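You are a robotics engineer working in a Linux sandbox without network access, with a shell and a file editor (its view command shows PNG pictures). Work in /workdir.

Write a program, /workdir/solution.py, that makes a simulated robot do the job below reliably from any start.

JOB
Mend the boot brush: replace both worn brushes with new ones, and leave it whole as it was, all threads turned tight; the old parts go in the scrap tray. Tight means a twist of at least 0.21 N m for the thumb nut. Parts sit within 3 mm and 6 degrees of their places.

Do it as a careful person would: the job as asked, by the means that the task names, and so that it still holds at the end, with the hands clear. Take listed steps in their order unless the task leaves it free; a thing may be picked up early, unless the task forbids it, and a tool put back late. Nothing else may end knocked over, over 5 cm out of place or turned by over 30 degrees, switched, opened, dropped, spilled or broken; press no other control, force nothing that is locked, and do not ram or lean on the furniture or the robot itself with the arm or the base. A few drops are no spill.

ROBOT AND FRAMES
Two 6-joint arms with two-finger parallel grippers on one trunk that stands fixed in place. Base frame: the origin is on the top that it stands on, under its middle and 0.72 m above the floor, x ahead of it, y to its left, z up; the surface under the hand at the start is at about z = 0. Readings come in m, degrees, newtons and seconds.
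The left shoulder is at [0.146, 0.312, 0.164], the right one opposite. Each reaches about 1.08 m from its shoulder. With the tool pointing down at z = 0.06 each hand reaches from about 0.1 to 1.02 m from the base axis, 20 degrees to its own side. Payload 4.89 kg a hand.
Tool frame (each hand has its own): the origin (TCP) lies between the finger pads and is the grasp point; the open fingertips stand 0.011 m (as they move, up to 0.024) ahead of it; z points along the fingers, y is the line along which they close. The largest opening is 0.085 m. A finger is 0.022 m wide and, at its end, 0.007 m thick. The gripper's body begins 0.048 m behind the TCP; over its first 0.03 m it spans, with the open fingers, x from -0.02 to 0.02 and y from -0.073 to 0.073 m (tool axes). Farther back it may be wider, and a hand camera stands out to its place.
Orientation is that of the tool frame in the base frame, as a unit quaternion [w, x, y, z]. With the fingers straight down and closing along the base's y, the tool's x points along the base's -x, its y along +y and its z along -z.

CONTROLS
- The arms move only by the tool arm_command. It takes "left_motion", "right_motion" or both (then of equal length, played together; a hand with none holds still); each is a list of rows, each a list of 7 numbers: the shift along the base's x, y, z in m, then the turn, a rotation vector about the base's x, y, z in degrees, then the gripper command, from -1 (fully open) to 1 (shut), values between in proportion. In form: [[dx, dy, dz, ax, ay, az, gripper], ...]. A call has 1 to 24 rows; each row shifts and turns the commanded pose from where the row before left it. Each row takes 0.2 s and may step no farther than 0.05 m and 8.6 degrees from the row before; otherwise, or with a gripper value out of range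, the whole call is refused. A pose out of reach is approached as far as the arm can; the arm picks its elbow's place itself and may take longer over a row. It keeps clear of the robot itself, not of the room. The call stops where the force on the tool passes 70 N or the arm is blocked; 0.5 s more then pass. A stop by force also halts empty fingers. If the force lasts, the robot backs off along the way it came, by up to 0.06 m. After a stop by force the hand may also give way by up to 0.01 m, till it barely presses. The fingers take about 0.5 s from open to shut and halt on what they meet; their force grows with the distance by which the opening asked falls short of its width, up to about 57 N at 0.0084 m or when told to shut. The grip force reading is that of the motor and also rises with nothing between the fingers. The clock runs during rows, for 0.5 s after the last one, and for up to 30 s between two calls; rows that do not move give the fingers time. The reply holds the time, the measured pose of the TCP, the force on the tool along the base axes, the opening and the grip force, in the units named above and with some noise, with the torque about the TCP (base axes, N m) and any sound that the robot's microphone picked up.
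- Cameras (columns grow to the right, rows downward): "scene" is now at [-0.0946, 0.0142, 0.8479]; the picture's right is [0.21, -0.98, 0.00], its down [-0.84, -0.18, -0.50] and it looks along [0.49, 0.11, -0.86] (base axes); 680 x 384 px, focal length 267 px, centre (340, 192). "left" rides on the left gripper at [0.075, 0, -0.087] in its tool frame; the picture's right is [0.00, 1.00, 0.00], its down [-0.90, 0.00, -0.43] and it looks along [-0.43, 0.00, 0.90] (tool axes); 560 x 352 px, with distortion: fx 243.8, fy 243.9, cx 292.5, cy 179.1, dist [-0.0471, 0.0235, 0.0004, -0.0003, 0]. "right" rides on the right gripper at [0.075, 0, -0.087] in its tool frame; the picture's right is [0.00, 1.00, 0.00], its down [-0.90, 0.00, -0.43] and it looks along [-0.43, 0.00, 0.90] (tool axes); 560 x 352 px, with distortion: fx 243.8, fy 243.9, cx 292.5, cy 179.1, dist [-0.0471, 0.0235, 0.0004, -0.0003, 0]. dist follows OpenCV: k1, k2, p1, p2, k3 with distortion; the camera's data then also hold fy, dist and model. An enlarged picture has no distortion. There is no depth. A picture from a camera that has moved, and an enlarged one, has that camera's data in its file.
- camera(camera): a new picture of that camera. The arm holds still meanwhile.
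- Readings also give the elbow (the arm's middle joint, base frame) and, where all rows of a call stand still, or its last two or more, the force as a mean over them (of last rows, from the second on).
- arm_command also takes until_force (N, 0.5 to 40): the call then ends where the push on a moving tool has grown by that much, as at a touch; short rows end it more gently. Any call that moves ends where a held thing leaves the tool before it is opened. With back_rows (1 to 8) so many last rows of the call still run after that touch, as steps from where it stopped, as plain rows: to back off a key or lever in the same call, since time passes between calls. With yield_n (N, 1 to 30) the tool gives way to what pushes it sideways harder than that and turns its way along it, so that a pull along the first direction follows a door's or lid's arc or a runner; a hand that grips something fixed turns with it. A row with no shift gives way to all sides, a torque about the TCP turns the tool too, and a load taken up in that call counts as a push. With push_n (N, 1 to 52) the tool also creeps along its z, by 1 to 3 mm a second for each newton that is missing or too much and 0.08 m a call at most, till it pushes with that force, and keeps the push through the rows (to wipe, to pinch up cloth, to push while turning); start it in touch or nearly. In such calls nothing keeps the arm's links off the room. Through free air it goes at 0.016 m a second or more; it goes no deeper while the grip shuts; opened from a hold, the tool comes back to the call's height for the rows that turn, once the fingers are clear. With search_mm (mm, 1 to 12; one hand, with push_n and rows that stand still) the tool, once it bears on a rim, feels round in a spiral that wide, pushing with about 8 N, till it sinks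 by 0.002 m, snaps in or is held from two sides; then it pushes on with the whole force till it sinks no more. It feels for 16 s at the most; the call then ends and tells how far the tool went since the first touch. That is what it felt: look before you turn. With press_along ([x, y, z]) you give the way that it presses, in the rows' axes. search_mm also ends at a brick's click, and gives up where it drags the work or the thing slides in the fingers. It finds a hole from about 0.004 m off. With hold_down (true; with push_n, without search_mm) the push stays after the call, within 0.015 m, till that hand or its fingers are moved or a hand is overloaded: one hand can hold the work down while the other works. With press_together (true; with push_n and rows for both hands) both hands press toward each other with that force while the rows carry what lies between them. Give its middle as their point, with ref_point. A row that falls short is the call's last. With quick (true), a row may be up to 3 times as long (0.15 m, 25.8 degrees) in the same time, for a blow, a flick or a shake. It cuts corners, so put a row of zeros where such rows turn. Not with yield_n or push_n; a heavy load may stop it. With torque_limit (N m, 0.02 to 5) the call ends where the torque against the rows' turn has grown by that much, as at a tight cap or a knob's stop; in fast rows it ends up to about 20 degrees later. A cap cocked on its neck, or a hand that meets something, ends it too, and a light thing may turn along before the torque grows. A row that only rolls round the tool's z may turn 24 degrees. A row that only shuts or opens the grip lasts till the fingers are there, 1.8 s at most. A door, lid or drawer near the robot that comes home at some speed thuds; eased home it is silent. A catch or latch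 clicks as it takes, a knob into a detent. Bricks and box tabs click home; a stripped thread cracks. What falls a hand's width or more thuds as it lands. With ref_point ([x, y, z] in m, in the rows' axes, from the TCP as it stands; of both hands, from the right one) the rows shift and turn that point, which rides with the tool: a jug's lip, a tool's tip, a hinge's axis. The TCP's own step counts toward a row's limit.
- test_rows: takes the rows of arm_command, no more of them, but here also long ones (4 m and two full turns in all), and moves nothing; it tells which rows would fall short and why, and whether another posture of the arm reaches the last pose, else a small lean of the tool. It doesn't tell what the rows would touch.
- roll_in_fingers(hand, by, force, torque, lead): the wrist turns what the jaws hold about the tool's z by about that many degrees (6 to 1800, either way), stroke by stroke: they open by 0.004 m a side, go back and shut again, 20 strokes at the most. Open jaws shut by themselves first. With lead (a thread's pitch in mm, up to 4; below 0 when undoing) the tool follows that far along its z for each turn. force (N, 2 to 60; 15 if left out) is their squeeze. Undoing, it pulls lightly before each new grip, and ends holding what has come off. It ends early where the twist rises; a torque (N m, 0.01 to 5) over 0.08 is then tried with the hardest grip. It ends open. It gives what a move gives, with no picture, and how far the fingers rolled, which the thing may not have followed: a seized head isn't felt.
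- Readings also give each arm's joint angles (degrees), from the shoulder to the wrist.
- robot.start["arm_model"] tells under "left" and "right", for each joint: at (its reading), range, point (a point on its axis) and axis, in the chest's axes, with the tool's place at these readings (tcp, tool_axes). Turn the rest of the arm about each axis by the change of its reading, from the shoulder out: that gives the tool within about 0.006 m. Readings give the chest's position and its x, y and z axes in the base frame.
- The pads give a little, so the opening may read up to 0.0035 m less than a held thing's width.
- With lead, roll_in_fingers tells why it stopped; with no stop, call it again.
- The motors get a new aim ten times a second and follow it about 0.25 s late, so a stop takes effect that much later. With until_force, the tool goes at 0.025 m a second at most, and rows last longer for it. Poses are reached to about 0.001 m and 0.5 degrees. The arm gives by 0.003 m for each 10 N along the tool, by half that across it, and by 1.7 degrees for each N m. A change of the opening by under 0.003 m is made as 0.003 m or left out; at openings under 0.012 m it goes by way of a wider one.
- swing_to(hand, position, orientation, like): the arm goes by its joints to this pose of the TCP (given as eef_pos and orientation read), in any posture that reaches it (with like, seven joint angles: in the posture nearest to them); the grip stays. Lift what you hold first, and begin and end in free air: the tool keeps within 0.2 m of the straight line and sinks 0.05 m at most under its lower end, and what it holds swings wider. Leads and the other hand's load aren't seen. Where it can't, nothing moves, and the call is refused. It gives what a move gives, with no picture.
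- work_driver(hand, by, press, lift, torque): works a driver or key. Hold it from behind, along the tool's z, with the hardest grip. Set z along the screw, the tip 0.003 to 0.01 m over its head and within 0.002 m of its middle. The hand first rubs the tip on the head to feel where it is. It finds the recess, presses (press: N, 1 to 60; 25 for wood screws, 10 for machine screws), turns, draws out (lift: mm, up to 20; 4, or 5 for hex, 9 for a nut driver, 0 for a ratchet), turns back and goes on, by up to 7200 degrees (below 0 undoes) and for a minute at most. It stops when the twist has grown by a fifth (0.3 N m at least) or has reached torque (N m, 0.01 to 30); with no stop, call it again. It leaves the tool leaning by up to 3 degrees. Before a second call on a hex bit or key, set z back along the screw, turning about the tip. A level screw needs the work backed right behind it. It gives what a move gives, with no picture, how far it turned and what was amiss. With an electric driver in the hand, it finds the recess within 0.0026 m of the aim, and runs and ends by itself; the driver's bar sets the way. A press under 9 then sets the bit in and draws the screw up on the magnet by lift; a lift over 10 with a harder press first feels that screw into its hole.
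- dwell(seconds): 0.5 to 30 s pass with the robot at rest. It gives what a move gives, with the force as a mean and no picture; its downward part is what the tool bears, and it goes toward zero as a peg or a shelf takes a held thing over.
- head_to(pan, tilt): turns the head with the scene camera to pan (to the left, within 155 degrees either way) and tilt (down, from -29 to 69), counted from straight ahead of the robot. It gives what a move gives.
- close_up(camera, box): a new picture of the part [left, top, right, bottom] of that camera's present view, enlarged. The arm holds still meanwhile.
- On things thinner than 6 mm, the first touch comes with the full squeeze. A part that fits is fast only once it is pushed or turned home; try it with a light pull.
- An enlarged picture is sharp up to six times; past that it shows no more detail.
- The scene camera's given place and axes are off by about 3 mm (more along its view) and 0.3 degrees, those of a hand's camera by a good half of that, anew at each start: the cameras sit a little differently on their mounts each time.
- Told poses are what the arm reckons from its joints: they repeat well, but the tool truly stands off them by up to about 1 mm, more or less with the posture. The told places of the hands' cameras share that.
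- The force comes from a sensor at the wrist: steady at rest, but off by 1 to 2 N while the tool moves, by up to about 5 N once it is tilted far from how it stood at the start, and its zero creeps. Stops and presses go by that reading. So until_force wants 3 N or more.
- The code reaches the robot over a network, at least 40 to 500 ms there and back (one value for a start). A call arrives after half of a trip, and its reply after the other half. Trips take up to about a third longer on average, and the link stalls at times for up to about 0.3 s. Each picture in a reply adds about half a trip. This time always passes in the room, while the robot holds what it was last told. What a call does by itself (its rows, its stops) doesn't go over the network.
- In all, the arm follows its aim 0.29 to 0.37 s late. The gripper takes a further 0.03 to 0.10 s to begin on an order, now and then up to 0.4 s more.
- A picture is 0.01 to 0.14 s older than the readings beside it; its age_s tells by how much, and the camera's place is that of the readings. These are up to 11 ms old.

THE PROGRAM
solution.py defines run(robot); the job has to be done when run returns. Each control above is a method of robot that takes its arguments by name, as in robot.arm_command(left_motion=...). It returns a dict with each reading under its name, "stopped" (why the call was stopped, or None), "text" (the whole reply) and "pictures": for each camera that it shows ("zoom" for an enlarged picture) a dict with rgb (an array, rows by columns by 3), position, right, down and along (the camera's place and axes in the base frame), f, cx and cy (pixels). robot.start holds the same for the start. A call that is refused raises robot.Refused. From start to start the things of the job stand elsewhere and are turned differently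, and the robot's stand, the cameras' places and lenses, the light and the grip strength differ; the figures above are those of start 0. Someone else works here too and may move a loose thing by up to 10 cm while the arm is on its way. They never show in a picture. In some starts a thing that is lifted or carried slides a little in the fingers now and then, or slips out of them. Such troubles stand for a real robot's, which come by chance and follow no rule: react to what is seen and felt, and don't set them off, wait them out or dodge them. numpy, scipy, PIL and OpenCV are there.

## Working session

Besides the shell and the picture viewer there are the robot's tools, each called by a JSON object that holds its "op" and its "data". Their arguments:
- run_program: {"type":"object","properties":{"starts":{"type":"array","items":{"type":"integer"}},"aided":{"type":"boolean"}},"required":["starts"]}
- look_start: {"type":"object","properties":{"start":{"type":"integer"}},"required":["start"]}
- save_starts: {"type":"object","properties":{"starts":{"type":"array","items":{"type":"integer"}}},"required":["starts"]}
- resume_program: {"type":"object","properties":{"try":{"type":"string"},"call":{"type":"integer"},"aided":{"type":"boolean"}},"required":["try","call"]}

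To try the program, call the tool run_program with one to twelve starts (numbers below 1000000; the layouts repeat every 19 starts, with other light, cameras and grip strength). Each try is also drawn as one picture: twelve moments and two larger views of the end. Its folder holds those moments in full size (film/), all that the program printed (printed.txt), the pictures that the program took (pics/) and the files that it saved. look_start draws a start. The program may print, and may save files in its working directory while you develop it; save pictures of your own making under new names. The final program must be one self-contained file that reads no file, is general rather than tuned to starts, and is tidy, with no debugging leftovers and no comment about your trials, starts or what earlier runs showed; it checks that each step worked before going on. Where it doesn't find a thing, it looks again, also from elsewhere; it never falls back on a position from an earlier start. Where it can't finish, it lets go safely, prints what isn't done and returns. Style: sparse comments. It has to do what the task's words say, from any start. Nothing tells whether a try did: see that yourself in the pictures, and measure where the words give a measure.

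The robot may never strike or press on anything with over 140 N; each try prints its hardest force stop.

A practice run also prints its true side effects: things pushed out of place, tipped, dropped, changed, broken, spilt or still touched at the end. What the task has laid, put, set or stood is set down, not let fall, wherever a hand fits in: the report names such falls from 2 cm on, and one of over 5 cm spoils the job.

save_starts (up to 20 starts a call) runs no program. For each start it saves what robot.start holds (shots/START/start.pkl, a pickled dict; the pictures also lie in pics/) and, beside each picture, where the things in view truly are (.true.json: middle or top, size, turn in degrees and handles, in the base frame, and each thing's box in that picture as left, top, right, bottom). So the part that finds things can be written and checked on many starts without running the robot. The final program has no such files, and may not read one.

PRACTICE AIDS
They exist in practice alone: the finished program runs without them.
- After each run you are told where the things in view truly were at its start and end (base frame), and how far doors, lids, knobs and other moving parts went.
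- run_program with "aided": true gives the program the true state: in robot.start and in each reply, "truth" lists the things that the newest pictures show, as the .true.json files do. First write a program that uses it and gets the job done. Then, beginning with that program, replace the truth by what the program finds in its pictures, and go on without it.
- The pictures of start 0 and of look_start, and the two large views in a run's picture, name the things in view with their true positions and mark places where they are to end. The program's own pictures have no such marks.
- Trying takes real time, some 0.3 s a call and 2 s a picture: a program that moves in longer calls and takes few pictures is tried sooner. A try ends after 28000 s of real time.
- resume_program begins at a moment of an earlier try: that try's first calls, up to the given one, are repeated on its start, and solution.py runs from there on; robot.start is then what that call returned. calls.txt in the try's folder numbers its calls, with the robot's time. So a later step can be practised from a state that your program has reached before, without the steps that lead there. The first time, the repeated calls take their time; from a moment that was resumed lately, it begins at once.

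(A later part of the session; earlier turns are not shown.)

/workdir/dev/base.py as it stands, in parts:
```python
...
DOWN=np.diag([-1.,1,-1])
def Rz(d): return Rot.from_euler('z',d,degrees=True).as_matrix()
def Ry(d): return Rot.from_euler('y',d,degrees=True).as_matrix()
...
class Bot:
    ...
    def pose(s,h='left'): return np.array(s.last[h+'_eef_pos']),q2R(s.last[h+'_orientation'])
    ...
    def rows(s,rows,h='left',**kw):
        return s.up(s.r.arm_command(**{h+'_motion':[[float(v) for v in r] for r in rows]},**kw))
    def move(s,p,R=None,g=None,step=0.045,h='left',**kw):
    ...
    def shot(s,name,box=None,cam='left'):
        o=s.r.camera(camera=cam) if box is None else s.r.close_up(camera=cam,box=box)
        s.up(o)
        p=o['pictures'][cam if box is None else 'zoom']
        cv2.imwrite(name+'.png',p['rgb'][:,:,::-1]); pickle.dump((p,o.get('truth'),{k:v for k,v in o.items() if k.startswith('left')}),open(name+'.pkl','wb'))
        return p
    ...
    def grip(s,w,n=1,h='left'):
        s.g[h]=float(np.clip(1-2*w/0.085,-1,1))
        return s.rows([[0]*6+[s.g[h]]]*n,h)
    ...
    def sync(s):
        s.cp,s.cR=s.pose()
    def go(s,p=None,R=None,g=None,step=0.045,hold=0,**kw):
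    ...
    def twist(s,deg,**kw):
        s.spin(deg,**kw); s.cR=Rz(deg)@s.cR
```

{"op": "run_program", "data": {"starts": [1,2,3,4,6,7,8,10,11,12,15,16], "aided": true}}

```text
start 1: the program crashed; ended at 18 s after 13 calls; force stops 0; side effects: none; picture: runs/008_start1/film.png
truly, at the start (base frame, m): boot brush frame middle [0.37, 0.21, 0.063], turned -90.0 degrees; new brush middle [0.285, 0.553, 0.026], turned -180.0 degrees; new brush middle [0.37, 0.418, 0.026], turned -90.0 degrees; clamp frame middle [0.377, 0.21, 0.097], turned -90.0 degrees; thumb nut middle [0.312, 0.306, 0.111], turned -90.0 degrees; thumb nut middle [0.428, 0.306, 0.111], turned -90.0 degrees; thumb nut middle [0.312, 0.114, 0.111], turned -90.0 degrees; thumb nut middle [0.428, 0.114, 0.111], turned -90.0 degrees; worn brush middle [0.37, 0.292, 0.074], turned -90.0 degrees; worn brush middle [0.37, 0.128, 0.074], turned 90.0 degrees; scrub scrap top [0.37, -0.27, 0.013], turned -90.0 degrees; repair work board middle [0.37, 0.095, 0.005], turned -90.0 degrees; boot brush leaflet middle [0.653, 0.1, 0.133], turned -90.0 degrees
truly, at the end (base frame, m): boot brush frame middle [0.37, 0.21, 0.063], turned -90.0 degrees; new brush middle [0.285, 0.553, 0.026], turned -180.0 degrees; new brush middle [0.37, 0.418, 0.026], turned -90.0 degrees; clamp frame middle [0.377, 0.21, 0.097], turned -90.0 degrees; thumb nut middle [0.312, 0.306, 0.111], turned -90.0 degrees; thumb nut middle [0.428, 0.306, 0.111], turned -90.0 degrees; thumb nut middle [0.312, 0.114, 0.111], turned -90.0 degrees; thumb nut middle [0.428, 0.114, 0.111], turned -90.0 degrees; worn brush middle [0.37, 0.292, 0.074], turned -90.0 degrees; worn brush middle [0.37, 0.128,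 0.074], turned 90.0 degrees; scrub scrap top [0.37, -0.27, 0.013], turned -90.0 degrees; repair work board middle [0.37, 0.095, 0.005], turned -90.0 degrees; boot brush leaflet middle [0.653, 0.1, 0.133], turned -90.0 degrees; scrap tray middle [0.37, -0.27, 0.022], turned -90.0 degrees; yellow avalanche beacon mode dial middle [0.588, -0.75, 0.156], turned to 0.0 degrees (shut 0.0, open 120.0)
truly, parts that move: yellow avalanche beacon mode dial turns from 0 (shut) to 120 (open) degrees: 0 at the start, 0 to 0 on the way, 0 at the end
solution.py:54: RuntimeWarning: invalid value encountered in divide
  return s.rows([[0,0,0]+list(-z*deg/n)+[s.g[h]]]*n,h,**kw)
Traceback (most recent call last):
  File "solution.py", line 90, in run
    b.twist(a-(0 if a<=0 else -120)); b.shot(f'cal{a}',[242,135,342,235])
    ~~~~~~~^^^^^^^^^^^^^^^^^^^^^^^^^
  File "solution.py", line 76, in twist
    s.spin(deg,**kw); s.cR=Rz(deg)@s.cR
    ~~~~~~^^^^^^^^^^
  File "solution.py", line 54, in spin
    return s.rows([[0,0,0]+list(-z*deg/n)+[s.g[h]]]*n,h,**kw)
           ~~~~~~^^^^^^^^^^^^^^^^^^^^^^^^^^^^^^^^^^^^^^^^^^^^
  File "solution.py", line 20, in rows
    return s.up(s.r.arm_command(**{h+'_motion':[[float(v) for v in r] for r in rows]},**kw))
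                ~~~~~~~~~~~~~~~^^^^^^^^^^^^^^^^^^^^^^^^^^^^^^^^^^^^^^^^^^^^^^^^^^^^^^^^^^^^
Refused: the rows must be a list of 1 to 24 entries

start 2: the program crashed; ended at 19 s after 13 calls; force stops 0; side effects: none; picture: runs/008_start2/film.png
truly, at the start (base frame, m): boot brush frame middle [0.37, 0.21, 0.063], turned -90.0 degrees; new brush middle [0.294, 0.546, 0.026], turned -95.0 degrees; new brush middle [0.448, 0.559, 0.026], turned -167.0 degrees; clamp frame middle [0.377, 0.21, 0.097], turned -90.0 degrees; thumb nut middle [0.312, 0.306, 0.111], turned -90.0 degrees; thumb nut middle [0.428, 0.306, 0.111], turned -90.0 degrees; thumb nut middle [0.312, 0.114, 0.111], turned -90.0 degrees; thumb nut middle [0.428, 0.114, 0.111], turned -90.0 degrees; worn brush middle [0.37, 0.292, 0.074], turned -90.0 degrees; worn brush middle [0.37, 0.128, 0.074], turned 90.0 degrees; scrub scrap top [0.37, -0.27, 0.013], turned -90.0 degrees; repair work board middle [0.37, 0.095, 0.005], turned -90.0 degrees; boot brush leaflet middle [0.65, 0.095, 0.133], turned -90.0 degrees
truly, at the end (base frame, m): boot brush frame middle [0.37, 0.21, 0.063], turned -90.0 degrees; new brush middle [0.294, 0.546, 0.026], turned -95.0 degrees; new brush middle [0.448, 0.559, 0.026], turned -167.0 degrees; clamp frame middle [0.377, 0.21, 0.097], turned -90.0 degrees; thumb nut middle [0.312, 0.306, 0.111], turned -90.0 degrees; thumb nut middle [0.428, 0.306, 0.111], turned -90.0 degrees; thumb nut middle [0.312, 0.114, 0.111], turned -90.0 degrees; thumb nut middle [0.428, 0.114, 0.111], turned -90.0 degrees; worn brush middle [0.37, 0.292, 0.074], turned -90.0 degrees; worn brush middle [0.37, 0.128, 0.074], turned 90.0 degrees; scrub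 scrap top [0.37, -0.27, 0.013], turned -90.0 degrees; repair work board middle [0.37, 0.095, 0.005], turned -90.0 degrees; boot brush leaflet middle [0.65, 0.095, 0.133], turned -90.0 degrees; scrap tray middle [0.37, -0.27, 0.022], turned -90.0 degrees; yellow avalanche beacon mode dial middle [0.588, -0.75, 0.156], turned to 0.0 degrees (shut 0.0, open 120.0)
truly, parts that move: yellow avalanche beacon mode dial turns from 0 (shut) to 120 (open) degrees: 0 at the start, 0 to 0 on the way, 0 at the end
solution.py:54: RuntimeWarning: invalid value encountered in divide
  return s.rows([[0,0,0]+list(-z*deg/n)+[s.g[h]]]*n,h,**kw)
Traceback (most recent call last):
  File "solution.py", line 90, in run
    b.twist(a-(0 if a<=0 else -120)); b.shot(f'cal{a}',[242,135,342,235])
    ~~~~~~~^^^^^^^^^^^^^^^^^^^^^^^^^
  File "solution.py", line 76, in twist
    s.spin(deg,**kw); s.cR=Rz(deg)@s.cR
    ~~~~~~^^^^^^^^^^
  File "solution.py", line 54, in spin
    return s.rows([[0,0,0]+list(-z*deg/n)+[s.g[h]]]*n,h,**kw)
           ~~~~~~^^^^^^^^^^^^^^^^^^^^^^^^^^^^^^^^^^^^^^^^^^^^
  File "solution.py", line 20, in rows
    return s.up(s.r.arm_command(**{h+'_motion':[[float(v) for v in r] for r in rows]},**kw))
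                ~~~~~~~~~~~~~~~^^^^^^^^^^^^^^^^^^^^^^^^^^^^^^^^^^^^^^^^^^^^^^^^^^^^^^^^^^^^
Refused: the rows must be a list of 1 to 24 entries

start 3: the program crashed; ended at 23 s after 13 calls; force stops 0; side effects: none; picture: runs/008_start3/film.png
truly, at the start (base frame, m): boot brush frame middle [0.37, 0.21, 0.063], turned -90.0 degrees; new brush middle [0.364, 0.591, 0.024], turned 36.0 degrees; new brush middle [0.49, 0.431, 0.026], turned 73.0 degrees; clamp frame middle [0.377, 0.21, 0.097], turned -90.0 degrees; thumb nut middle [0.312, 0.306, 0.111], turned -90.0 degrees; thumb nut middle [0.428, 0.306, 0.111], turned -90.0 degrees; thumb nut middle [0.312, 0.114, 0.111], turned -90.0 degrees; thumb nut middle [0.428, 0.114, 0.111], turned -90.0 degrees; worn brush middle [0.37, 0.292, 0.074], turned -90.0 degrees; worn brush middle [0.37, 0.128, 0.074], turned 90.0 degrees; scrub scrap top [0.37, -0.27, 0.013], turned -90.0 degrees; boot brush leaflet middle [0.65, 0.095, 0.133], turned -90.0 degrees; repair work board middle [0.37, 0.095, 0.005], turned -90.0 degrees; scrap tray middle [0.37, -0.27, 0.022], turned -90.0 degrees; guest towel middle [0.518, 0.99, 0.143], its own corners [[0.304, 1.148, 0.143], [0.301, 0.847, 0.143], [0.724, 0.839, 0.143], [0.727, 1.139, 0.143]], 100% lying open
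truly, at the end (base frame, m): boot brush frame middle [0.37, 0.21, 0.063], turned -90.0 degrees; new brush middle [0.364, 0.591, 0.024], turned 36.0 degrees; new brush middle [0.49, 0.431, 0.026], turned 73.0 degrees; clamp frame middle [0.377, 0.21, 0.097], turned -90.0 degrees; thumb nut middle [0.312, 0.306, 0.111], turned -90.0 degrees; thumb nut middle [0.428, 0.306, 0.111], turned -90.0 degrees; thumb nut middle [0.312, 0.114, 0.111], turned -90.0 degrees; thumb nut middle [0.428, 0.114, 0.111], turned -90.0 degrees; worn brush middle [0.37, 0.292, 0.074], turned -90.0 degrees; worn brush middle [0.37, 0.128, 0.074], turned 90.0 degrees; scrub scrap top [0.37, -0.27, 0.013], turned -90.0 degrees; repair work board middle [0.37, 0.095, 0.005], turned -90.0 degrees; boot brush leaflet middle [0.65, 0.095, 0.133], turned -90.0 degrees; scrap tray middle [0.37, -0.27, 0.022], turned -90.0 degrees; yellow avalanche beacon mode dial middle [0.588, -0.75, 0.156], turned to 0.0 degrees (shut 0.0, open 120.0)
truly, parts that move: yellow avalanche beacon mode dial turns from 0 (shut) to 120 (open) degrees: 0 at the start, 0 to 0 on the way, 0 at the end
solution.py:54: RuntimeWarning: invalid value encountered in divide
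  return s.rows([[0,0,0]+list(-z*deg/n)+[s.g[h]]]*n,h,**kw)
Traceback (most recent call last):
  File "solution.py", line 90, in run
    b.twist(a-(0 if a<=0 else -120)); b.shot(f'cal{a}',[242,135,342,235])
    ~~~~~~~^^^^^^^^^^^^^^^^^^^^^^^^^
  File "solution.py", line 76, in twist
    s.spin(deg,**kw); s.cR=Rz(deg)@s.cR
    ~~~~~~^^^^^^^^^^
  File "solution.py", line 54, in spin
    return s.rows([[0,0,0]+list(-z*deg/n)+[s.g[h]]]*n,h,**kw)
           ~~~~~~^^^^^^^^^^^^^^^^^^^^^^^^^^^^^^^^^^^^^^^^^^^^
  File "solution.py", line 20, in rows
    return s.up(s.r.arm_command(**{h+'_motion':[[float(v) for v in r] for r in rows]},**kw))
                ~~~~~~~~~~~~~~~^^^^^^^^^^^^^^^^^^^^^^^^^^^^^^^^^^^^^^^^^^^^^^^^^^^^^^^^^^^^
Refused: the rows must be a list of 1 to 24 entries

start 4: the program crashed; ended at 20 s after 13 calls; force stops 0; side effects: none; picture: runs/008_start4/film.png
truly, at the start (base frame, m): boot brush frame middle [0.37, 0.21, 0.063], turned -90.0 degrees; new brush middle [0.331, 0.57, 0.026], turned -174.0 degrees; new brush middle [0.37, 0.418, 0.026], turned -90.0 degrees; clamp frame middle [0.377, 0.21, 0.097], turned -90.0 degrees; thumb nut middle [0.312, 0.306, 0.111], turned -90.0 degrees; thumb nut middle [0.428, 0.306, 0.111], turned -90.0 degrees; thumb nut middle [0.312, 0.114, 0.111], turned -90.0 degrees; thumb nut middle [0.428, 0.114, 0.111], turned -90.0 degrees; worn brush middle [0.37, 0.292, 0.074], turned -90.0 degrees; worn brush middle [0.37, 0.128, 0.074], turned 90.0 degrees; scrub scrap top [0.37, -0.27, 0.013], turned -90.0 degrees; repair work board middle [0.37, 0.095, 0.005], turned -90.0 degrees; boot brush leaflet middle [0.65, 0.095, 0.133], turned -90.0 degrees
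truly, at the end (base frame, m): boot brush frame middle [0.37, 0.21, 0.063], turned -90.0 degrees; new brush middle [0.331, 0.57, 0.026], turned -174.0 degrees; new brush middle [0.37, 0.418, 0.026], turned -90.0 degrees; clamp frame middle [0.377, 0.21, 0.097], turned -90.0 degrees; thumb nut middle [0.312, 0.306, 0.111], turned -90.0 degrees; thumb nut middle [0.428, 0.306, 0.111], turned -90.0 degrees; thumb nut middle [0.312, 0.114, 0.111], turned -90.0 degrees; thumb nut middle [0.428, 0.114, 0.111], turned -90.0 degrees; worn brush middle [0.37, 0.292, 0.074], turned -90.0 degrees; worn brush middle [0.37, 0.128, 0.074], turned 90.0 degrees; scrub scrap top [0.37, -0.27, 0.013], turned -90.0 degrees; repair work board middle [0.37, 0.095, 0.005], turned -90.0 degrees; boot brush leaflet middle [0.65, 0.095, 0.133], turned -90.0 degrees; scrap tray middle [0.37, -0.27, 0.022], turned -90.0 degrees; yellow avalanche beacon mode dial middle [0.588, -0.75, 0.156], turned to 0.0 degrees (shut 0.0, open 120.0)
truly, parts that move: yellow avalanche beacon mode dial turns from 0 (shut) to 120 (open) degrees: 0 at the start, 0 to 0 on the way, 0 at the end
solution.py:54: RuntimeWarning: invalid value encountered in divide
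  return s.rows([[0,0,0]+list(-z*deg/n)+[s.g[h]]]*n,h,**kw)
Traceback (most recent call last):
  File "solution.py", line 90, in run
    b.twist(a-(0 if a<=0 else -120)); b.shot(f'cal{a}',[242,135,342,235])
    ~~~~~~~^^^^^^^^^^^^^^^^^^^^^^^^^
  File "solution.py", line 76, in twist
    s.spin(deg,**kw); s.cR=Rz(deg)@s.cR
    ~~~~~~^^^^^^^^^^
  File "solution.py", line 54, in spin
    return s.rows([[0,0,0]+list(-z*deg/n)+[s.g[h]]]*n,h,**kw)
           ~~~~~~^^^^^^^^^^^^^^^^^^^^^^^^^^^^^^^^^^^^^^^^^^^^
  File "solution.py", line 20, in rows
    return s.up(s.r.arm_command(**{h+'_motion':[[float(v) for v in r] for r in rows]},**kw))
                ~~~~~~~~~~~~~~~^^^^^^^^^^^^^^^^^^^^^^^^^^^^^^^^^^^^^^^^^^^^^^^^^^^^^^^^^^^^
Refused: the rows must be a list of 1 to 24 entries

start 6: the program crashed; ended at 17 s after 13 calls; force stops 0; side effects: none; picture: runs/008_start6/film.png
truly, at the start (base frame, m): boot brush frame middle [0.37, 0.21, 0.063], turned -90.0 degrees; new brush middle [0.393, 0.584, 0.024], turned 131.0 degrees; new brush middle [0.459, 0.423, 0.026], turned 101.0 degrees; clamp frame middle [0.377, 0.21, 0.097], turned -90.0 degrees; thumb nut middle [0.312, 0.306, 0.111], turned -90.0 degrees; thumb nut middle [0.428, 0.306, 0.111], turned -90.0 degrees; thumb nut middle [0.312, 0.114, 0.111], turned -90.0 degrees; thumb nut middle [0.428, 0.114, 0.111], turned -90.0 degrees; worn brush middle [0.37, 0.292, 0.074], turned -90.0 degrees; worn brush middle [0.37, 0.128, 0.074], turned 90.0 degrees; scrub scrap top [0.37, -0.27, 0.013], turned -90.0 degrees; boot brush leaflet middle [0.65, 0.095, 0.133], turned -90.0 degrees; entrance door lever middle [0.767, -0.241, 0.36], turned to -0.0 degrees (shut 0.0, open 35.0);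 repair work board middle [0.37, 0.095, 0.005], turned -90.0 degrees; scrap tray middle [0.37, -0.27, 0.022], turned -90.0 degrees
truly, at the end (base frame, m): boot brush frame middle [0.37, 0.21, 0.063], turned -90.0 degrees; new brush middle [0.393, 0.584, 0.024], turned 131.0 degrees; new brush middle [0.459, 0.423, 0.026], turned 101.0 degrees; clamp frame middle [0.377, 0.21, 0.097], turned -90.0 degrees; thumb nut middle [0.312, 0.306, 0.111], turned -90.0 degrees; thumb nut middle [0.428, 0.306, 0.111], turned -90.0 degrees; thumb nut middle [0.312, 0.114, 0.111], turned -90.0 degrees; thumb nut middle [0.428, 0.114, 0.111], turned -90.0 degrees; worn brush middle [0.37, 0.292, 0.074], turned -90.0 degrees; worn brush middle [0.37, 0.128, 0.074], turned 90.0 degrees; scrub scrap top [0.37, -0.27, 0.013], turned -90.0 degrees; repair work board middle [0.37, 0.095, 0.005], turned -90.0 degrees; boot brush leaflet middle [0.65, 0.095, 0.133], turned -90.0 degrees; scrap tray middle [0.37, -0.27, 0.022], turned -90.0 degrees; yellow avalanche beacon mode dial middle [0.588, -0.75, 0.156], turned to 0.0 degrees (shut 0.0, open 120.0)
truly, parts that move: entrance door lever turns from 0 (shut) to 35 (open) degrees: -0 at the start, -0 to -0 on the way, -0 at the end; yellow avalanche beacon mode dial turns from 0 (shut) to 120 (open) degrees: 0 at the start, 0 to 0 on the way, 0 at the end
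solution.py:54: RuntimeWarning: invalid value encountered in divide
  return s.rows([[0,0,0]+list(-z*deg/n)+[s.g[h]]]*n,h,**kw)
Traceback (most recent call last):
  File "solution.py", line 90, in run
    b.twist(a-(0 if a<=0 else -120)); b.shot(f'cal{a}',[242,135,342,235])
    ~~~~~~~^^^^^^^^^^^^^^^^^^^^^^^^^
  File "solution.py", line 76, in twist
    s.spin(deg,**kw); s.cR=Rz(deg)@s.cR
    ~~~~~~^^^^^^^^^^
  File "solution.py", line 54, in spin
    return s.rows([[0,0,0]+list(-z*deg/n)+[s.g[h]]]*n,h,**kw)
           ~~~~~~^^^^^^^^^^^^^^^^^^^^^^^^^^^^^^^^^^^^^^^^^^^^
  File "solution.py", line 20, in rows
    return s.up(s.r.arm_command(**{h+'_motion':[[float(v) for v in r] for r in rows]},**kw))
                ~~~~~~~~~~~~~~~^^^^^^^^^^^^^^^^^^^^^^^^^^^^^^^^^^^^^^^^^^^^^^^^^^^^^^^^^^^^
Refused: the rows must be a list of 1 to 24 entries

start 7: the program crashed; ended at 21 s after 13 calls; force stops 0; side effects: none; picture: runs/008_start7/film.png
truly, at the start (base frame, m): boot brush frame middle [0.37, 0.21, 0.063], turned -90.0 degrees; new brush middle [0.328, 0.584, 0.022], turned 107.0 degrees; new brush middle [0.484, 0.473, 0.026], turned 167.0 degrees; clamp frame middle [0.377, 0.21, 0.097], turned -90.0 degrees; thumb nut middle [0.312, 0.306, 0.111], turned -90.0 degrees; thumb nut middle [0.428, 0.306, 0.111], turned -90.0 degrees; thumb nut middle [0.312, 0.114, 0.111], turned -90.0 degrees; thumb nut middle [0.428, 0.114, 0.111], turned -90.0 degrees; worn brush middle [0.37, 0.292, 0.074], turned -90.0 degrees; worn brush middle [0.37, 0.128, 0.074], turned 90.0 degrees; scrub scrap top [0.37, -0.27, 0.013], turned -90.0 degrees; boot brush leaflet middle [0.65, 0.095, 0.133], turned -90.0 degrees; entrance door lever middle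 [0.767, -0.241, 0.36], turned to -0.0 degrees (shut 0.0, open 35.0); repair work board middle [0.37, 0.095, 0.005], turned -90.0 degrees; scrap tray middle [0.37, -0.27, 0.022], turned -90.0 degrees; welcome tray middle [0.64, -0.335, 0.014], turned 0.0 degrees
truly, at the end (base frame, m): boot brush frame middle [0.37, 0.21, 0.063], turned -90.0 degrees; new brush middle [0.328, 0.584, 0.022], turned 107.0 degrees; new brush middle [0.484, 0.473, 0.026], turned 167.0 degrees; clamp frame middle [0.377, 0.21, 0.097], turned -90.0 degrees; thumb nut middle [0.312, 0.306, 0.111], turned -90.0 degrees; thumb nut middle [0.428, 0.306, 0.111], turned -90.0 degrees; thumb nut middle [0.312, 0.114, 0.111], turned -90.0 degrees; thumb nut middle [0.428, 0.114, 0.111], turned -90.0 degrees; worn brush middle [0.37, 0.292, 0.074], turned -90.0 degrees; worn brush middle [0.37, 0.128, 0.074], turned 90.0 degrees; scrub scrap top [0.37, -0.27, 0.013], turned -90.0 degrees; repair work board middle [0.37, 0.095, 0.005], turned -90.0 degrees; boot brush leaflet middle [0.65, 0.095, 0.133], turned -90.0 degrees; scrap tray middle [0.37, -0.27, 0.022], turned -90.0 degrees; yellow avalanche beacon mode dial middle [0.588, -0.75, 0.156], turned to 0.0 degrees (shut 0.0, open 120.0)
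truly, parts that move: entrance door lever turns from 0 (shut) to 35 (open) degrees: -0 at the start, -0 to -0 on the way, -0 at the end; yellow avalanche beacon mode dial turns from 0 (shut) to 120 (open) degrees: 0 at the start, 0 to 0 on the way, 0 at the end
solution.py:54: RuntimeWarning: invalid value encountered in divide
  return s.rows([[0,0,0]+list(-z*deg/n)+[s.g[h]]]*n,h,**kw)
Traceback (most recent call last):
  File "solution.py", line 90, in run
    b.twist(a-(0 if a<=0 else -120)); b.shot(f'cal{a}',[242,135,342,235])
    ~~~~~~~^^^^^^^^^^^^^^^^^^^^^^^^^
  File "solution.py", line 76, in twist
    s.spin(deg,**kw); s.cR=Rz(deg)@s.cR
    ~~~~~~^^^^^^^^^^
  File "solution.py", line 54, in spin
    return s.rows([[0,0,0]+list(-z*deg/n)+[s.g[h]]]*n,h,**kw)
           ~~~~~~^^^^^^^^^^^^^^^^^^^^^^^^^^^^^^^^^^^^^^^^^^^^
  File "solution.py", line 20, in rows
    return s.up(s.r.arm_command(**{h+'_motion':[[float(v) for v in r] for r in rows]},**kw))
                ~~~~~~~~~~~~~~~^^^^^^^^^^^^^^^^^^^^^^^^^^^^^^^^^^^^^^^^^^^^^^^^^^^^^^^^^^^^
Refused: the rows must be a list of 1 to 24 entries

start 8: the program crashed; ended at 17 s after 13 calls; force stops 0; side effects: none; picture: runs/008_start8/film.png
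truly, at the start (base frame, m): boot brush frame middle [0.37, 0.21, 0.063], turned -90.0 degrees; new brush middle [0.411, 0.581, 0.025], turned -45.0 degrees; new brush middle [0.37, 0.418, 0.026], turned -90.0 degrees; clamp frame middle [0.377, 0.21, 0.097], turned -90.0 degrees; thumb nut middle [0.312, 0.306, 0.111], turned -90.0 degrees; thumb nut middle [0.428, 0.306, 0.111], turned -90.0 degrees; thumb nut middle [0.312, 0.114, 0.111], turned -90.0 degrees; thumb nut middle [0.428, 0.114, 0.111], turned -90.0 degrees; worn brush middle [0.37, 0.292, 0.074], turned -90.0 degrees; worn brush middle [0.37, 0.128, 0.074], turned 90.0 degrees; scrub scrap top [0.37, -0.27, 0.013], turned -90.0 degrees; boot brush leaflet middle [0.655, 0.082, 0.133], turned -90.0 degrees; entrance door lever middle [0.767, -0.241, 0.36], turned to -0.0 degrees (shut 0.0, open 35.0); repair work board middle [0.37, 0.095, 0.005], turned -90.0 degrees; guest towel middle [0.518, 0.99, 0.143], its own corners [[0.304, 1.148, 0.143], [0.301, 0.847, 0.143], [0.724, 0.839, 0.143], [0.727, 1.139, 0.143]], 100% lying open; scrap tray middle [0.37, -0.27, 0.022], turned -90.0 degrees
truly, at the end (base frame, m): boot brush frame middle [0.37, 0.21, 0.063], turned -90.0 degrees; new brush middle [0.411, 0.581, 0.025], turned -45.0 degrees; new brush middle [0.37, 0.418, 0.026], turned -90.0 degrees; clamp frame middle [0.377, 0.21, 0.097], turned -90.0 degrees; thumb nut middle [0.312, 0.306, 0.111], turned -90.0 degrees; thumb nut middle [0.428, 0.306, 0.111], turned -90.0 degrees; thumb nut middle [0.312, 0.114, 0.111], turned -90.0 degrees; thumb nut middle [0.428, 0.114, 0.111], turned -90.0 degrees; worn brush middle [0.37, 0.292, 0.074], turned -90.0 degrees; worn brush middle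 [0.37, 0.128, 0.074], turned 90.0 degrees; scrub scrap top [0.37, -0.27, 0.013], turned -90.0 degrees; repair work board middle [0.37, 0.095, 0.005], turned -90.0 degrees; boot brush leaflet middle [0.655, 0.082, 0.133], turned -90.0 degrees; scrap tray middle [0.37, -0.27, 0.022], turned -90.0 degrees; yellow avalanche beacon mode dial middle [0.588, -0.75, 0.156], turned to 0.0 degrees (shut 0.0, open 120.0)
truly, parts that move: entrance door lever turns from 0 (shut) to 35 (open) degrees: -0 at the start, -0 to -0 on the way, -0 at the end; yellow avalanche beacon mode dial turns from 0 (shut) to 120 (open) degrees: 0 at the start, 0 to 0 on the way, 0 at the end
solution.py:54: RuntimeWarning: invalid value encountered in divide
  return s.rows([[0,0,0]+list(-z*deg/n)+[s.g[h]]]*n,h,**kw)
Traceback (most recent call last):
  File "solution.py", line 90, in run
    b.twist(a-(0 if a<=0 else -120)); b.shot(f'cal{a}',[242,135,342,235])
    ~~~~~~~^^^^^^^^^^^^^^^^^^^^^^^^^
  File "solution.py", line 76, in twist
    s.spin(deg,**kw); s.cR=Rz(deg)@s.cR
    ~~~~~~^^^^^^^^^^
  File "solution.py", line 54, in spin
    return s.rows([[0,0,0]+list(-z*deg/n)+[s.g[h]]]*n,h,**kw)
           ~~~~~~^^^^^^^^^^^^^^^^^^^^^^^^^^^^^^^^^^^^^^^^^^^^
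  File "solution.py", line 20, in rows
    return s.up(s.r.arm_command(**{h+'_motion':[[float(v) for v in r] for r in rows]},**kw))
                ~~~~~~~~~~~~~~~^^^^^^^^^^^^^^^^^^^^^^^^^^^^^^^^^^^^^^^^^^^^^^^^^^^^^^^^^^^^
Refused: the rows must be a list of 1 to 24 entries

start 10: the program crashed; ended at 18 s after 13 calls; force stops 0; side effects: none; picture: runs/008_start10/film.png
truly, at the start (base frame, m): boot brush frame middle [0.37, 0.21, 0.063], turned -90.0 degrees; new brush middle [0.401, 0.505, 0.026], turned -96.0 degrees; new brush middle [0.37, 0.418, 0.026], turned -90.0 degrees; clamp frame middle [0.377, 0.21, 0.097], turned -90.0 degrees; thumb nut middle [0.312, 0.306, 0.111], turned -90.0 degrees; thumb nut middle [0.428, 0.306, 0.111], turned -90.0 degrees; thumb nut middle [0.312, 0.114, 0.111], turned -90.0 degrees; thumb nut middle [0.428, 0.114, 0.111], turned -90.0 degrees; worn brush middle [0.37, 0.292, 0.074], turned -90.0 degrees; worn brush middle [0.37, 0.128, 0.074], turned 90.0 degrees; scrub scrap top [0.37, -0.27, 0.013], turned -90.0 degrees; boot brush leaflet middle [0.65, 0.095, 0.133], turned -90.0 degrees; entrance door lever middle [0.767, -0.241, 0.36], turned to -0.0 degrees (shut 0.0, open 35.0); repair work board middle [0.37, 0.095, 0.005], turned -90.0 degrees; scrap tray middle [0.37, -0.27, 0.022], turned -90.0 degrees; welcome tray middle [0.64, -0.335, 0.014], turned 0.0 degrees
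truly, at the end (base frame, m): boot brush frame middle [0.37, 0.21, 0.063], turned -90.0 degrees; new brush middle [0.401, 0.505, 0.026], turned -96.0 degrees; new brush middle [0.37, 0.418, 0.026], turned -90.0 degrees; clamp frame middle [0.377, 0.21, 0.097], turned -90.0 degrees; thumb nut middle [0.312, 0.306, 0.111], turned -90.0 degrees; thumb nut middle [0.428, 0.306, 0.111], turned -90.0 degrees; thumb nut middle [0.312, 0.114, 0.111], turned -90.0 degrees; thumb nut middle [0.428, 0.114, 0.111], turned -90.0 degrees; worn brush middle [0.37, 0.292, 0.074], turned -90.0 degrees; worn brush middle [0.37, 0.128, 0.074], turned 90.0 degrees; scrub scrap top [0.37, -0.27, 0.013], turned -90.0 degrees; repair work board middle [0.37, 0.095, 0.005], turned -90.0 degrees; boot brush leaflet middle [0.65, 0.095, 0.133], turned -90.0 degrees; scrap tray middle [0.37, -0.27, 0.022], turned -90.0 degrees; yellow avalanche beacon mode dial middle [0.588, -0.75, 0.156], turned to 0.0 degrees (shut 0.0, open 120.0)
truly, parts that move: entrance door lever turns from 0 (shut) to 35 (open) degrees: -0 at the start, -0 to -0 on the way, -0 at the end; yellow avalanche beacon mode dial turns from 0 (shut) to 120 (open) degrees: 0 at the start, 0 to 0 on the way, 0 at the end
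solution.py:54: RuntimeWarning: invalid value encountered in divide
  return s.rows([[0,0,0]+list(-z*deg/n)+[s.g[h]]]*n,h,**kw)
Traceback (most recent call last):
  File "solution.py", line 90, in run
    b.twist(a-(0 if a<=0 else -120)); b.shot(f'cal{a}',[242,135,342,235])
    ~~~~~~~^^^^^^^^^^^^^^^^^^^^^^^^^
  File "solution.py", line 76, in twist
    s.spin(deg,**kw); s.cR=Rz(deg)@s.cR
    ~~~~~~^^^^^^^^^^
  File "solution.py", line 54, in spin
    return s.rows([[0,0,0]+list(-z*deg/n)+[s.g[h]]]*n,h,**kw)
           ~~~~~~^^^^^^^^^^^^^^^^^^^^^^^^^^^^^^^^^^^^^^^^^^^^
  File "solution.py", line 20, in rows
    return s.up(s.r.arm_command(**{h+'_motion':[[float(v) for v in r] for r in rows]},**kw))
                ~~~~~~~~~~~~~~~^^^^^^^^^^^^^^^^^^^^^^^^^^^^^^^^^^^^^^^^^^^^^^^^^^^^^^^^^^^^
Refused: the rows must be a list of 1 to 24 entries

start 11: the program crashed; ended at 20 s after 13 calls; force stops 0; side effects: none; picture: runs/008_start11/film.png
truly, at the start (base frame, m): boot brush frame middle [0.37, 0.21, 0.063], turned -90.0 degrees; new brush middle [0.299, 0.577, 0.025], turned 161.0 degrees; new brush middle [0.405, 0.413, 0.026], turned -73.0 degrees; clamp frame middle [0.377, 0.21, 0.097], turned -90.0 degrees; thumb nut middle [0.312, 0.306, 0.111], turned -90.0 degrees; thumb nut middle [0.428, 0.306, 0.111], turned -90.0 degrees; thumb nut middle [0.312, 0.114, 0.111], turned -90.0 degrees; thumb nut middle [0.428, 0.114, 0.111], turned -90.0 degrees; worn brush middle [0.37, 0.292, 0.074], turned -90.0 degrees; worn brush middle [0.37, 0.128, 0.074], turned 90.0 degrees; scrub scrap top [0.37, -0.27, 0.013], turned -90.0 degrees; repair work board middle [0.37, 0.095, 0.005], turned -90.0 degrees; boot brush leaflet middle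 [0.656, 0.11, 0.133], turned -90.0 degrees
truly, at the end (base frame, m): boot brush frame middle [0.37, 0.21, 0.063], turned -90.0 degrees; new brush middle [0.299, 0.577, 0.025], turned 161.0 degrees; new brush middle [0.405, 0.413, 0.026], turned -73.0 degrees; clamp frame middle [0.377, 0.21, 0.097], turned -90.0 degrees; thumb nut middle [0.312, 0.306, 0.111], turned -90.0 degrees; thumb nut middle [0.428, 0.306, 0.111], turned -90.0 degrees; thumb nut middle [0.312, 0.114, 0.111], turned -90.0 degrees; thumb nut middle [0.428, 0.114, 0.111], turned -90.0 degrees; worn brush middle [0.37, 0.292, 0.074], turned -90.0 degrees; worn brush middle [0.37, 0.128, 0.074], turned 90.0 degrees; scrub scrap top [0.37, -0.27, 0.013], turned -90.0 degrees; repair work board middle [0.37, 0.095, 0.005], turned -90.0 degrees; boot brush leaflet middle [0.656, 0.11, 0.133], turned -90.0 degrees; scrap tray middle [0.37, -0.27, 0.022], turned -90.0 degrees; yellow avalanche beacon mode dial middle [0.588, -0.75, 0.156], turned to 0.0 degrees (shut 0.0, open 120.0)
truly, parts that move: entrance door lever turns from 0 (shut) to 35 (open) degrees: -0 at the start, -0 to -0 on the way, -0 at the end; yellow avalanche beacon mode dial turns from 0 (shut) to 120 (open) degrees: 0 at the start, 0 to 0 on the way, 0 at the end
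solution.py:54: RuntimeWarning: invalid value encountered in divide
  return s.rows([[0,0,0]+list(-z*deg/n)+[s.g[h]]]*n,h,**kw)
Traceback (most recent call last):
  File "solution.py", line 90, in run
    b.twist(a-(0 if a<=0 else -120)); b.shot(f'cal{a}',[242,135,342,235])
    ~~~~~~~^^^^^^^^^^^^^^^^^^^^^^^^^
  File "solution.py", line 76, in twist
    s.spin(deg,**kw); s.cR=Rz(deg)@s.cR
    ~~~~~~^^^^^^^^^^
  File "solution.py", line 54, in spin
    return s.rows([[0,0,0]+list(-z*deg/n)+[s.g[h]]]*n,h,**kw)
           ~~~~~~^^^^^^^^^^^^^^^^^^^^^^^^^^^^^^^^^^^^^^^^^^^^
  File "solution.py", line 20, in rows
    return s.up(s.r.arm_command(**{h+'_motion':[[float(v) for v in r] for r in rows]},**kw))
                ~~~~~~~~~~~~~~~^^^^^^^^^^^^^^^^^^^^^^^^^^^^^^^^^^^^^^^^^^^^^^^^^^^^^^^^^^^^
Refused: the rows must be a list of 1 to 24 entries

start 12: the program crashed; ended at 22 s after 13 calls; force stops 0; side effects: none; picture: runs/008_start12/film.png
truly, at the start (base frame, m): boot brush frame middle [0.37, 0.21, 0.063], turned -90.0 degrees; new brush middle [0.363, 0.415, 0.026], turned 116.0 degrees; clamp frame middle [0.377, 0.21, 0.097], turned -90.0 degrees; thumb nut middle [0.312, 0.306, 0.111], turned -90.0 degrees; thumb nut middle [0.428, 0.306, 0.111], turned -90.0 degrees; thumb nut middle [0.312, 0.114, 0.111], turned -90.0 degrees; thumb nut middle [0.428, 0.114, 0.111], turned -90.0 degrees; worn brush middle [0.37, 0.292, 0.074], turned -90.0 degrees; worn brush middle [0.37, 0.128, 0.074], turned 90.0 degrees; scrub scrap top [0.37, -0.27, 0.013], turned -90.0 degrees; boot brush leaflet middle [0.656, 0.118, 0.133], turned -90.0 degrees; repair work board middle [0.37, 0.095, 0.005], turned -90.0 degrees; entrance door lever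 middle [0.767, -0.241, 0.36], turned to -0.0 degrees (shut 0.0, open 35.0); scrap tray middle [0.37, -0.27, 0.022], turned -90.0 degrees
truly, at the end (base frame, m): boot brush frame middle [0.37, 0.21, 0.063], turned -90.0 degrees; new brush middle [0.355, 0.583, 0.024], turned 14.0 degrees; new brush middle [0.363, 0.415, 0.026], turned 116.0 degrees; clamp frame middle [0.377, 0.21, 0.097], turned -90.0 degrees; thumb nut middle [0.312, 0.306, 0.111], turned -90.0 degrees; thumb nut middle [0.428, 0.306, 0.111], turned -90.0 degrees; thumb nut middle [0.312, 0.114, 0.111], turned -90.0 degrees; thumb nut middle [0.428, 0.114, 0.111], turned -90.0 degrees; worn brush middle [0.37, 0.292, 0.074], turned -90.0 degrees; worn brush middle [0.37, 0.128, 0.074], turned 90.0 degrees; scrub scrap top [0.37, -0.27, 0.013], turned -90.0 degrees; repair work board middle [0.37, 0.095, 0.005], turned -90.0 degrees; boot brush leaflet middle [0.656, 0.118, 0.133], turned -90.0 degrees; scrap tray middle [0.37, -0.27, 0.022], turned -90.0 degrees; yellow avalanche beacon mode dial middle [0.588, -0.75, 0.156], turned to 0.0 degrees (shut 0.0, open 120.0)
truly, parts that move: entrance door lever turns from 0 (shut) to 35 (open) degrees: -0 at the start, -0 to -0 on the way, -0 at the end; yellow avalanche beacon mode dial turns from 0 (shut) to 120 (open) degrees: 0 at the start, 0 to 0 on the way, 0 at the end
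solution.py:54: RuntimeWarning: invalid value encountered in divide
  return s.rows([[0,0,0]+list(-z*deg/n)+[s.g[h]]]*n,h,**kw)
Traceback (most recent call last):
  File "solution.py", line 90, in run
    b.twist(a-(0 if a<=0 else -120)); b.shot(f'cal{a}',[242,135,342,235])
    ~~~~~~~^^^^^^^^^^^^^^^^^^^^^^^^^
  File "solution.py", line 76, in twist
    s.spin(deg,**kw); s.cR=Rz(deg)@s.cR
    ~~~~~~^^^^^^^^^^
  File "solution.py", line 54, in spin
    return s.rows([[0,0,0]+list(-z*deg/n)+[s.g[h]]]*n,h,**kw)
           ~~~~~~^^^^^^^^^^^^^^^^^^^^^^^^^^^^^^^^^^^^^^^^^^^^
  File "solution.py", line 20, in rows
    return s.up(s.r.arm_command(**{h+'_motion':[[float(v) for v in r] for r in rows]},**kw))
                ~~~~~~~~~~~~~~~^^^^^^^^^^^^^^^^^^^^^^^^^^^^^^^^^^^^^^^^^^^^^^^^^^^^^^^^^^^^
Refused: the rows must be a list of 1 to 24 entries

start 15: the program crashed; ended at 18 s after 13 calls; force stops 0; side effects: none; picture: runs/008_start15/film.png
truly, at the start (base frame, m): boot brush frame middle [0.37, 0.21, 0.063], turned -90.0 degrees; new brush middle [0.384, 0.596, 0.02], turned 82.0 degrees; new brush middle [0.479, 0.437, 0.026], turned -97.0 degrees; clamp frame middle [0.377, 0.21, 0.097], turned -90.0 degrees; thumb nut middle [0.312, 0.306, 0.111], turned -90.0 degrees; thumb nut middle [0.428, 0.306, 0.111], turned -90.0 degrees; thumb nut middle [0.312, 0.114, 0.111], turned -90.0 degrees; thumb nut middle [0.428, 0.114, 0.111], turned -90.0 degrees; worn brush middle [0.37, 0.292, 0.074], turned -90.0 degrees; worn brush middle [0.37, 0.128, 0.074], turned 90.0 degrees; scrub scrap top [0.37, -0.27, 0.013], turned -90.0 degrees; repair work board middle [0.37, 0.095, 0.005], turned -90.0 degrees; boot brush leaflet middle [0.65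, 0.095, 0.133], turned -90.0 degrees; hall light switch middle [0.837, 0.73, 0.43], turned to 16.0 degrees (shut 0.0, open 16.0)
truly, at the end (base frame, m): boot brush frame middle [0.37, 0.21, 0.063], turned -90.0 degrees; new brush middle [0.384, 0.596, 0.02], turned 82.0 degrees; new brush middle [0.479, 0.437, 0.026], turned -97.0 degrees; clamp frame middle [0.377, 0.21, 0.097], turned -90.0 degrees; thumb nut middle [0.312, 0.306, 0.111], turned -90.0 degrees; thumb nut middle [0.428, 0.306, 0.111], turned -90.0 degrees; thumb nut middle [0.312, 0.114, 0.111], turned -90.0 degrees; thumb nut middle [0.428, 0.114, 0.111], turned -90.0 degrees; worn brush middle [0.37, 0.292, 0.074], turned -90.0 degrees; worn brush middle [0.37, 0.128, 0.074], turned 90.0 degrees; scrub scrap top [0.37, -0.27, 0.013], turned -90.0 degrees; repair work board middle [0.37, 0.095, 0.005], turned -90.0 degrees; boot brush leaflet middle [0.65, 0.095, 0.133], turned -90.0 degrees; scrap tray middle [0.37, -0.27, 0.022], turned -90.0 degrees; yellow avalanche beacon mode dial middle [0.588, -0.75, 0.156], turned to 0.0 degrees (shut 0.0, open 120.0)
truly, parts that move: hall light switch turns from 0 (shut) to 16 (open) degrees: 16 at the start, 16 to 16 on the way, 16 at the end; yellow avalanche beacon mode dial turns from 0 (shut) to 120 (open) degrees: 0 at the start, 0 to 0 on the way, 0 at the end
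solution.py:54: RuntimeWarning: invalid value encountered in divide
  return s.rows([[0,0,0]+list(-z*deg/n)+[s.g[h]]]*n,h,**kw)
Traceback (most recent call last):
  File "solution.py", line 90, in run
    b.twist(a-(0 if a<=0 else -120)); b.shot(f'cal{a}',[242,135,342,235])
    ~~~~~~~^^^^^^^^^^^^^^^^^^^^^^^^^
  File "solution.py", line 76, in twist
    s.spin(deg,**kw); s.cR=Rz(deg)@s.cR
    ~~~~~~^^^^^^^^^^
  File "solution.py", line 54, in spin
    return s.rows([[0,0,0]+list(-z*deg/n)+[s.g[h]]]*n,h,**kw)
           ~~~~~~^^^^^^^^^^^^^^^^^^^^^^^^^^^^^^^^^^^^^^^^^^^^
  File "solution.py", line 20, in rows
    return s.up(s.r.arm_command(**{h+'_motion':[[float(v) for v in r] for r in rows]},**kw))
                ~~~~~~~~~~~~~~~^^^^^^^^^^^^^^^^^^^^^^^^^^^^^^^^^^^^^^^^^^^^^^^^^^^^^^^^^^^^
Refused: the rows must be a list of 1 to 24 entries

start 16: the program crashed; ended at 17 s after 13 calls; force stops 0; side effects: none; picture: runs/008_start16/film.png
truly, at the start (base frame, m): boot brush frame middle [0.37, 0.21, 0.063], turned -90.0 degrees; new brush middle [0.327, 0.577, 0.025], turned -130.0 degrees; new brush middle [0.481, 0.413, 0.026], turned -70.0 degrees; clamp frame middle [0.377, 0.21, 0.097], turned -90.0 degrees; thumb nut middle [0.312, 0.306, 0.111], turned -90.0 degrees; thumb nut middle [0.428, 0.306, 0.111], turned -90.0 degrees; thumb nut middle [0.312, 0.114, 0.111], turned -90.0 degrees; thumb nut middle [0.428, 0.114, 0.111], turned -90.0 degrees; worn brush middle [0.37, 0.292, 0.074], turned -90.0 degrees; worn brush middle [0.37, 0.128, 0.074], turned 90.0 degrees; scrub scrap top [0.37, -0.27, 0.013], turned -90.0 degrees; boot brush leaflet middle [0.65, 0.095, 0.133], turned -90.0 degrees; entrance door lever middle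 [0.767, -0.241, 0.36], turned to -0.0 degrees (shut 0.0, open 35.0); repair work board middle [0.37, 0.095, 0.005], turned -90.0 degrees; scrap tray middle [0.37, -0.27, 0.022], turned -90.0 degrees; welcome tray middle [0.64, -0.335, 0.014], turned 0.0 degrees
truly, at the end (base frame, m): boot brush frame middle [0.37, 0.21, 0.063], turned -90.0 degrees; new brush middle [0.327, 0.577, 0.025], turned -130.0 degrees; new brush middle [0.481, 0.413, 0.026], turned -70.0 degrees; clamp frame middle [0.377, 0.21, 0.097], turned -90.0 degrees; thumb nut middle [0.312, 0.306, 0.111], turned -90.0 degrees; thumb nut middle [0.428, 0.306, 0.111], turned -90.0 degrees; thumb nut middle [0.312, 0.114, 0.111], turned -90.0 degrees; thumb nut middle [0.428, 0.114, 0.111], turned -90.0 degrees; worn brush middle [0.37, 0.292, 0.074], turned -90.0 degrees; worn brush middle [0.37, 0.128, 0.074], turned 90.0 degrees; scrub scrap top [0.37, -0.27, 0.013], turned -90.0 degrees; repair work board middle [0.37, 0.095, 0.005], turned -90.0 degrees; boot brush leaflet middle [0.65, 0.095, 0.133], turned -90.0 degrees; scrap tray middle [0.37, -0.27, 0.022], turned -90.0 degrees; yellow avalanche beacon mode dial middle [0.588, -0.75, 0.156], turned to 0.0 degrees (shut 0.0, open 120.0)
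truly, parts that move: entrance door lever turns from 0 (shut) to 35 (open) degrees: -0 at the start, -0 to -0 on the way, -0 at the end; yellow avalanche beacon mode dial turns from 0 (shut) to 120 (open) degrees: 0 at the start, 0 to 0 on the way, 0 at the end
solution.py:54: RuntimeWarning: invalid value encountered in divide
  return s.rows([[0,0,0]+list(-z*deg/n)+[s.g[h]]]*n,h,**kw)
Traceback (most recent call last):
  File "solution.py", line 90, in run
    b.twist(a-(0 if a<=0 else -120)); b.shot(f'cal{a}',[242,135,342,235])
    ~~~~~~~^^^^^^^^^^^^^^^^^^^^^^^^^
  File "solution.py", line 76, in twist
    s.spin(deg,**kw); s.cR=Rz(deg)@s.cR
    ~~~~~~^^^^^^^^^^
  File "solution.py", line 54, in spin
    return s.rows([[0,0,0]+list(-z*deg/n)+[s.g[h]]]*n,h,**kw)
           ~~~~~~^^^^^^^^^^^^^^^^^^^^^^^^^^^^^^^^^^^^^^^^^^^^
  File "solution.py", line 20, in rows
    return s.up(s.r.arm_command(**{h+'_motion':[[float(v) for v in r] for r in rows]},**kw))
                ~~~~~~~~~~~~~~~^^^^^^^^^^^^^^^^^^^^^^^^^^^^^^^^^^^^^^^^^^^^^^^^^^^^^^^^^^^^
Refused: the rows must be a list of 1 to 24 entries
```

```bash
cd /workdir; ls -l --time-style=full-iso runs/0*/s0.png runs/0*/n0.png | awk '{print $7,$9}' | sort
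```

```text
11:36:27.448863580 runs/003_start0/s0.png
14:11:23.853255687 runs/008_start11/s0.png
14:11:25.569255760 runs/008_start6/s0.png
14:11:25.609255761 runs/008_start15/s0.png
14:11:25.993255778 runs/008_start3/s0.png
14:11:40.545256391 runs/008_start2/s0.png
14:11:43.649256522 runs/008_start8/s0.png
14:11:43.685256524 runs/008_start10/s0.png
14:11:44.193256545 runs/008_start12/s0.png
14:11:58.245257138 runs/008_start1/s0.png
14:12:01.427484797 runs/008_start4/s0.png
14:12:01.429955069 runs/008_start7/s0.png
14:12:01.669257282 runs/008_start16/s0.pngls: cannot access 'runs/0*/n0.png': No such file or directory
```

```bash
cd /workdir; cat dev/base.py > solution.py; cat >> solution.py <<'E'
def run(robot):
    b=Bot(robot); b.sync()
    b.move([0.25,-0.62,0.40],DOWN,h='right')
    def cam_at(c,tilt,yaw=0):
        R=Rz(yaw)@Ry(tilt)@DOWN
        b.go(np.array(c)-R@np.array([0.075,0,-0.087]),R)
    cam_at([0.36,0.40,0.50],15); b.shot('s0')
    cam_at([0.36,0.21,0.36],15); b.shot('f0')
    cam_at([0.36,-0.12,0.50],15); b.shot('s1')
    x,y=0.312,0.306
    b.go([x+0.07,y,0.15],DOWN,g=0); b.shot('n0',[242,20,342,120])
    b.go([x,y,0.16],DOWN); b.shot('cal0',[242,150,342,250])
    b.twist(120); b.shot('cal120',[242,150,342,250]); b.twist(-240); b.shot('cal-120',[242,150,342,250])
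    b.twist(-15)
    b.go([x,y,0.128]); b.grip(0,3)
    out=[]
    def curve(step,n,lim):
        L=[]
        for k in range(n):
            z=b.pose()[1][:,2]
            b.rows([[0,0,0]+list(-z*step)+[1]]+[[0]*6+[1]]*2); b.cR=Rz(step)@b.cR
            L.append((b.last['left_joint angles'][-1],b.last['left_moment'][2]))
            if 'sound' in b.last['text'] or 'crack' in b.last['text']: print(b.last['text'][-200:])
            if abs(L[-1][1])>lim: break
        print(step,L,file=open('curve.txt','a'))
    curve(1.5,20,2); b.twist(30); curve(-2,14,0.1); curve(-1,50,0.9 if b.last['chest position'][0]<1 else 0); curve(1,12,2)
    b.twist(20)
    for k in range(9):
        b.grip(0.04); b.twist(-150-b.last['left_joint angles'][-1]); b.grip(0.027); b.twist(300)
        b.go(b.cp+[0,0,0.00104])
        if k>=6:
            z=b.pose()[0][2]; b.go(b.cp+[0,0,0.003],hold=2)
            if b.pose()[0][2]-z>0.002: break
            b.go(b.cp-[0,0,0.003])
    b.grip(0); b.go([x,y,0.16]); b.twist(-b.last['left_joint angles'][-1]); b.shot('held0',[232,170,352,290])
    b.go([x+0.075,y,0.16],DOWN); b.shot('stud0',[262,40,322,100]); b.shot('held1',[232,170,352,290])
    b.go([x+0.04,y,0.16],DOWN); b.shot('stud1',[262,105,322,165])
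    b.go([x+0.075,y+0.04,0.16],DOWN); b.shot('stud2',[178,40,238,100])
    b.go([0.36,0.0,0.16]); b.go([0.36,0.0,0.045]); b.go([0.36,0,0.02],step=0.003,until_force=4); b.grip(0.045)
    b.go([0.42,0.0,0.08]); b.shot('mat0',[242,40,342,140])
    b.go([0.17,0.15,0.2]); b.go([0.17,0.15,0.2],Ry(-40)@DOWN) if 0 else None
    b.go([0.36,-0.1,0.22],Rz(-90)@DOWN)
    b.move([0.36,-0.33,0.30],Rz(90)@Ry(-55)@DOWN,h='right') if 0 else None
E
```

```text
(no output)
```

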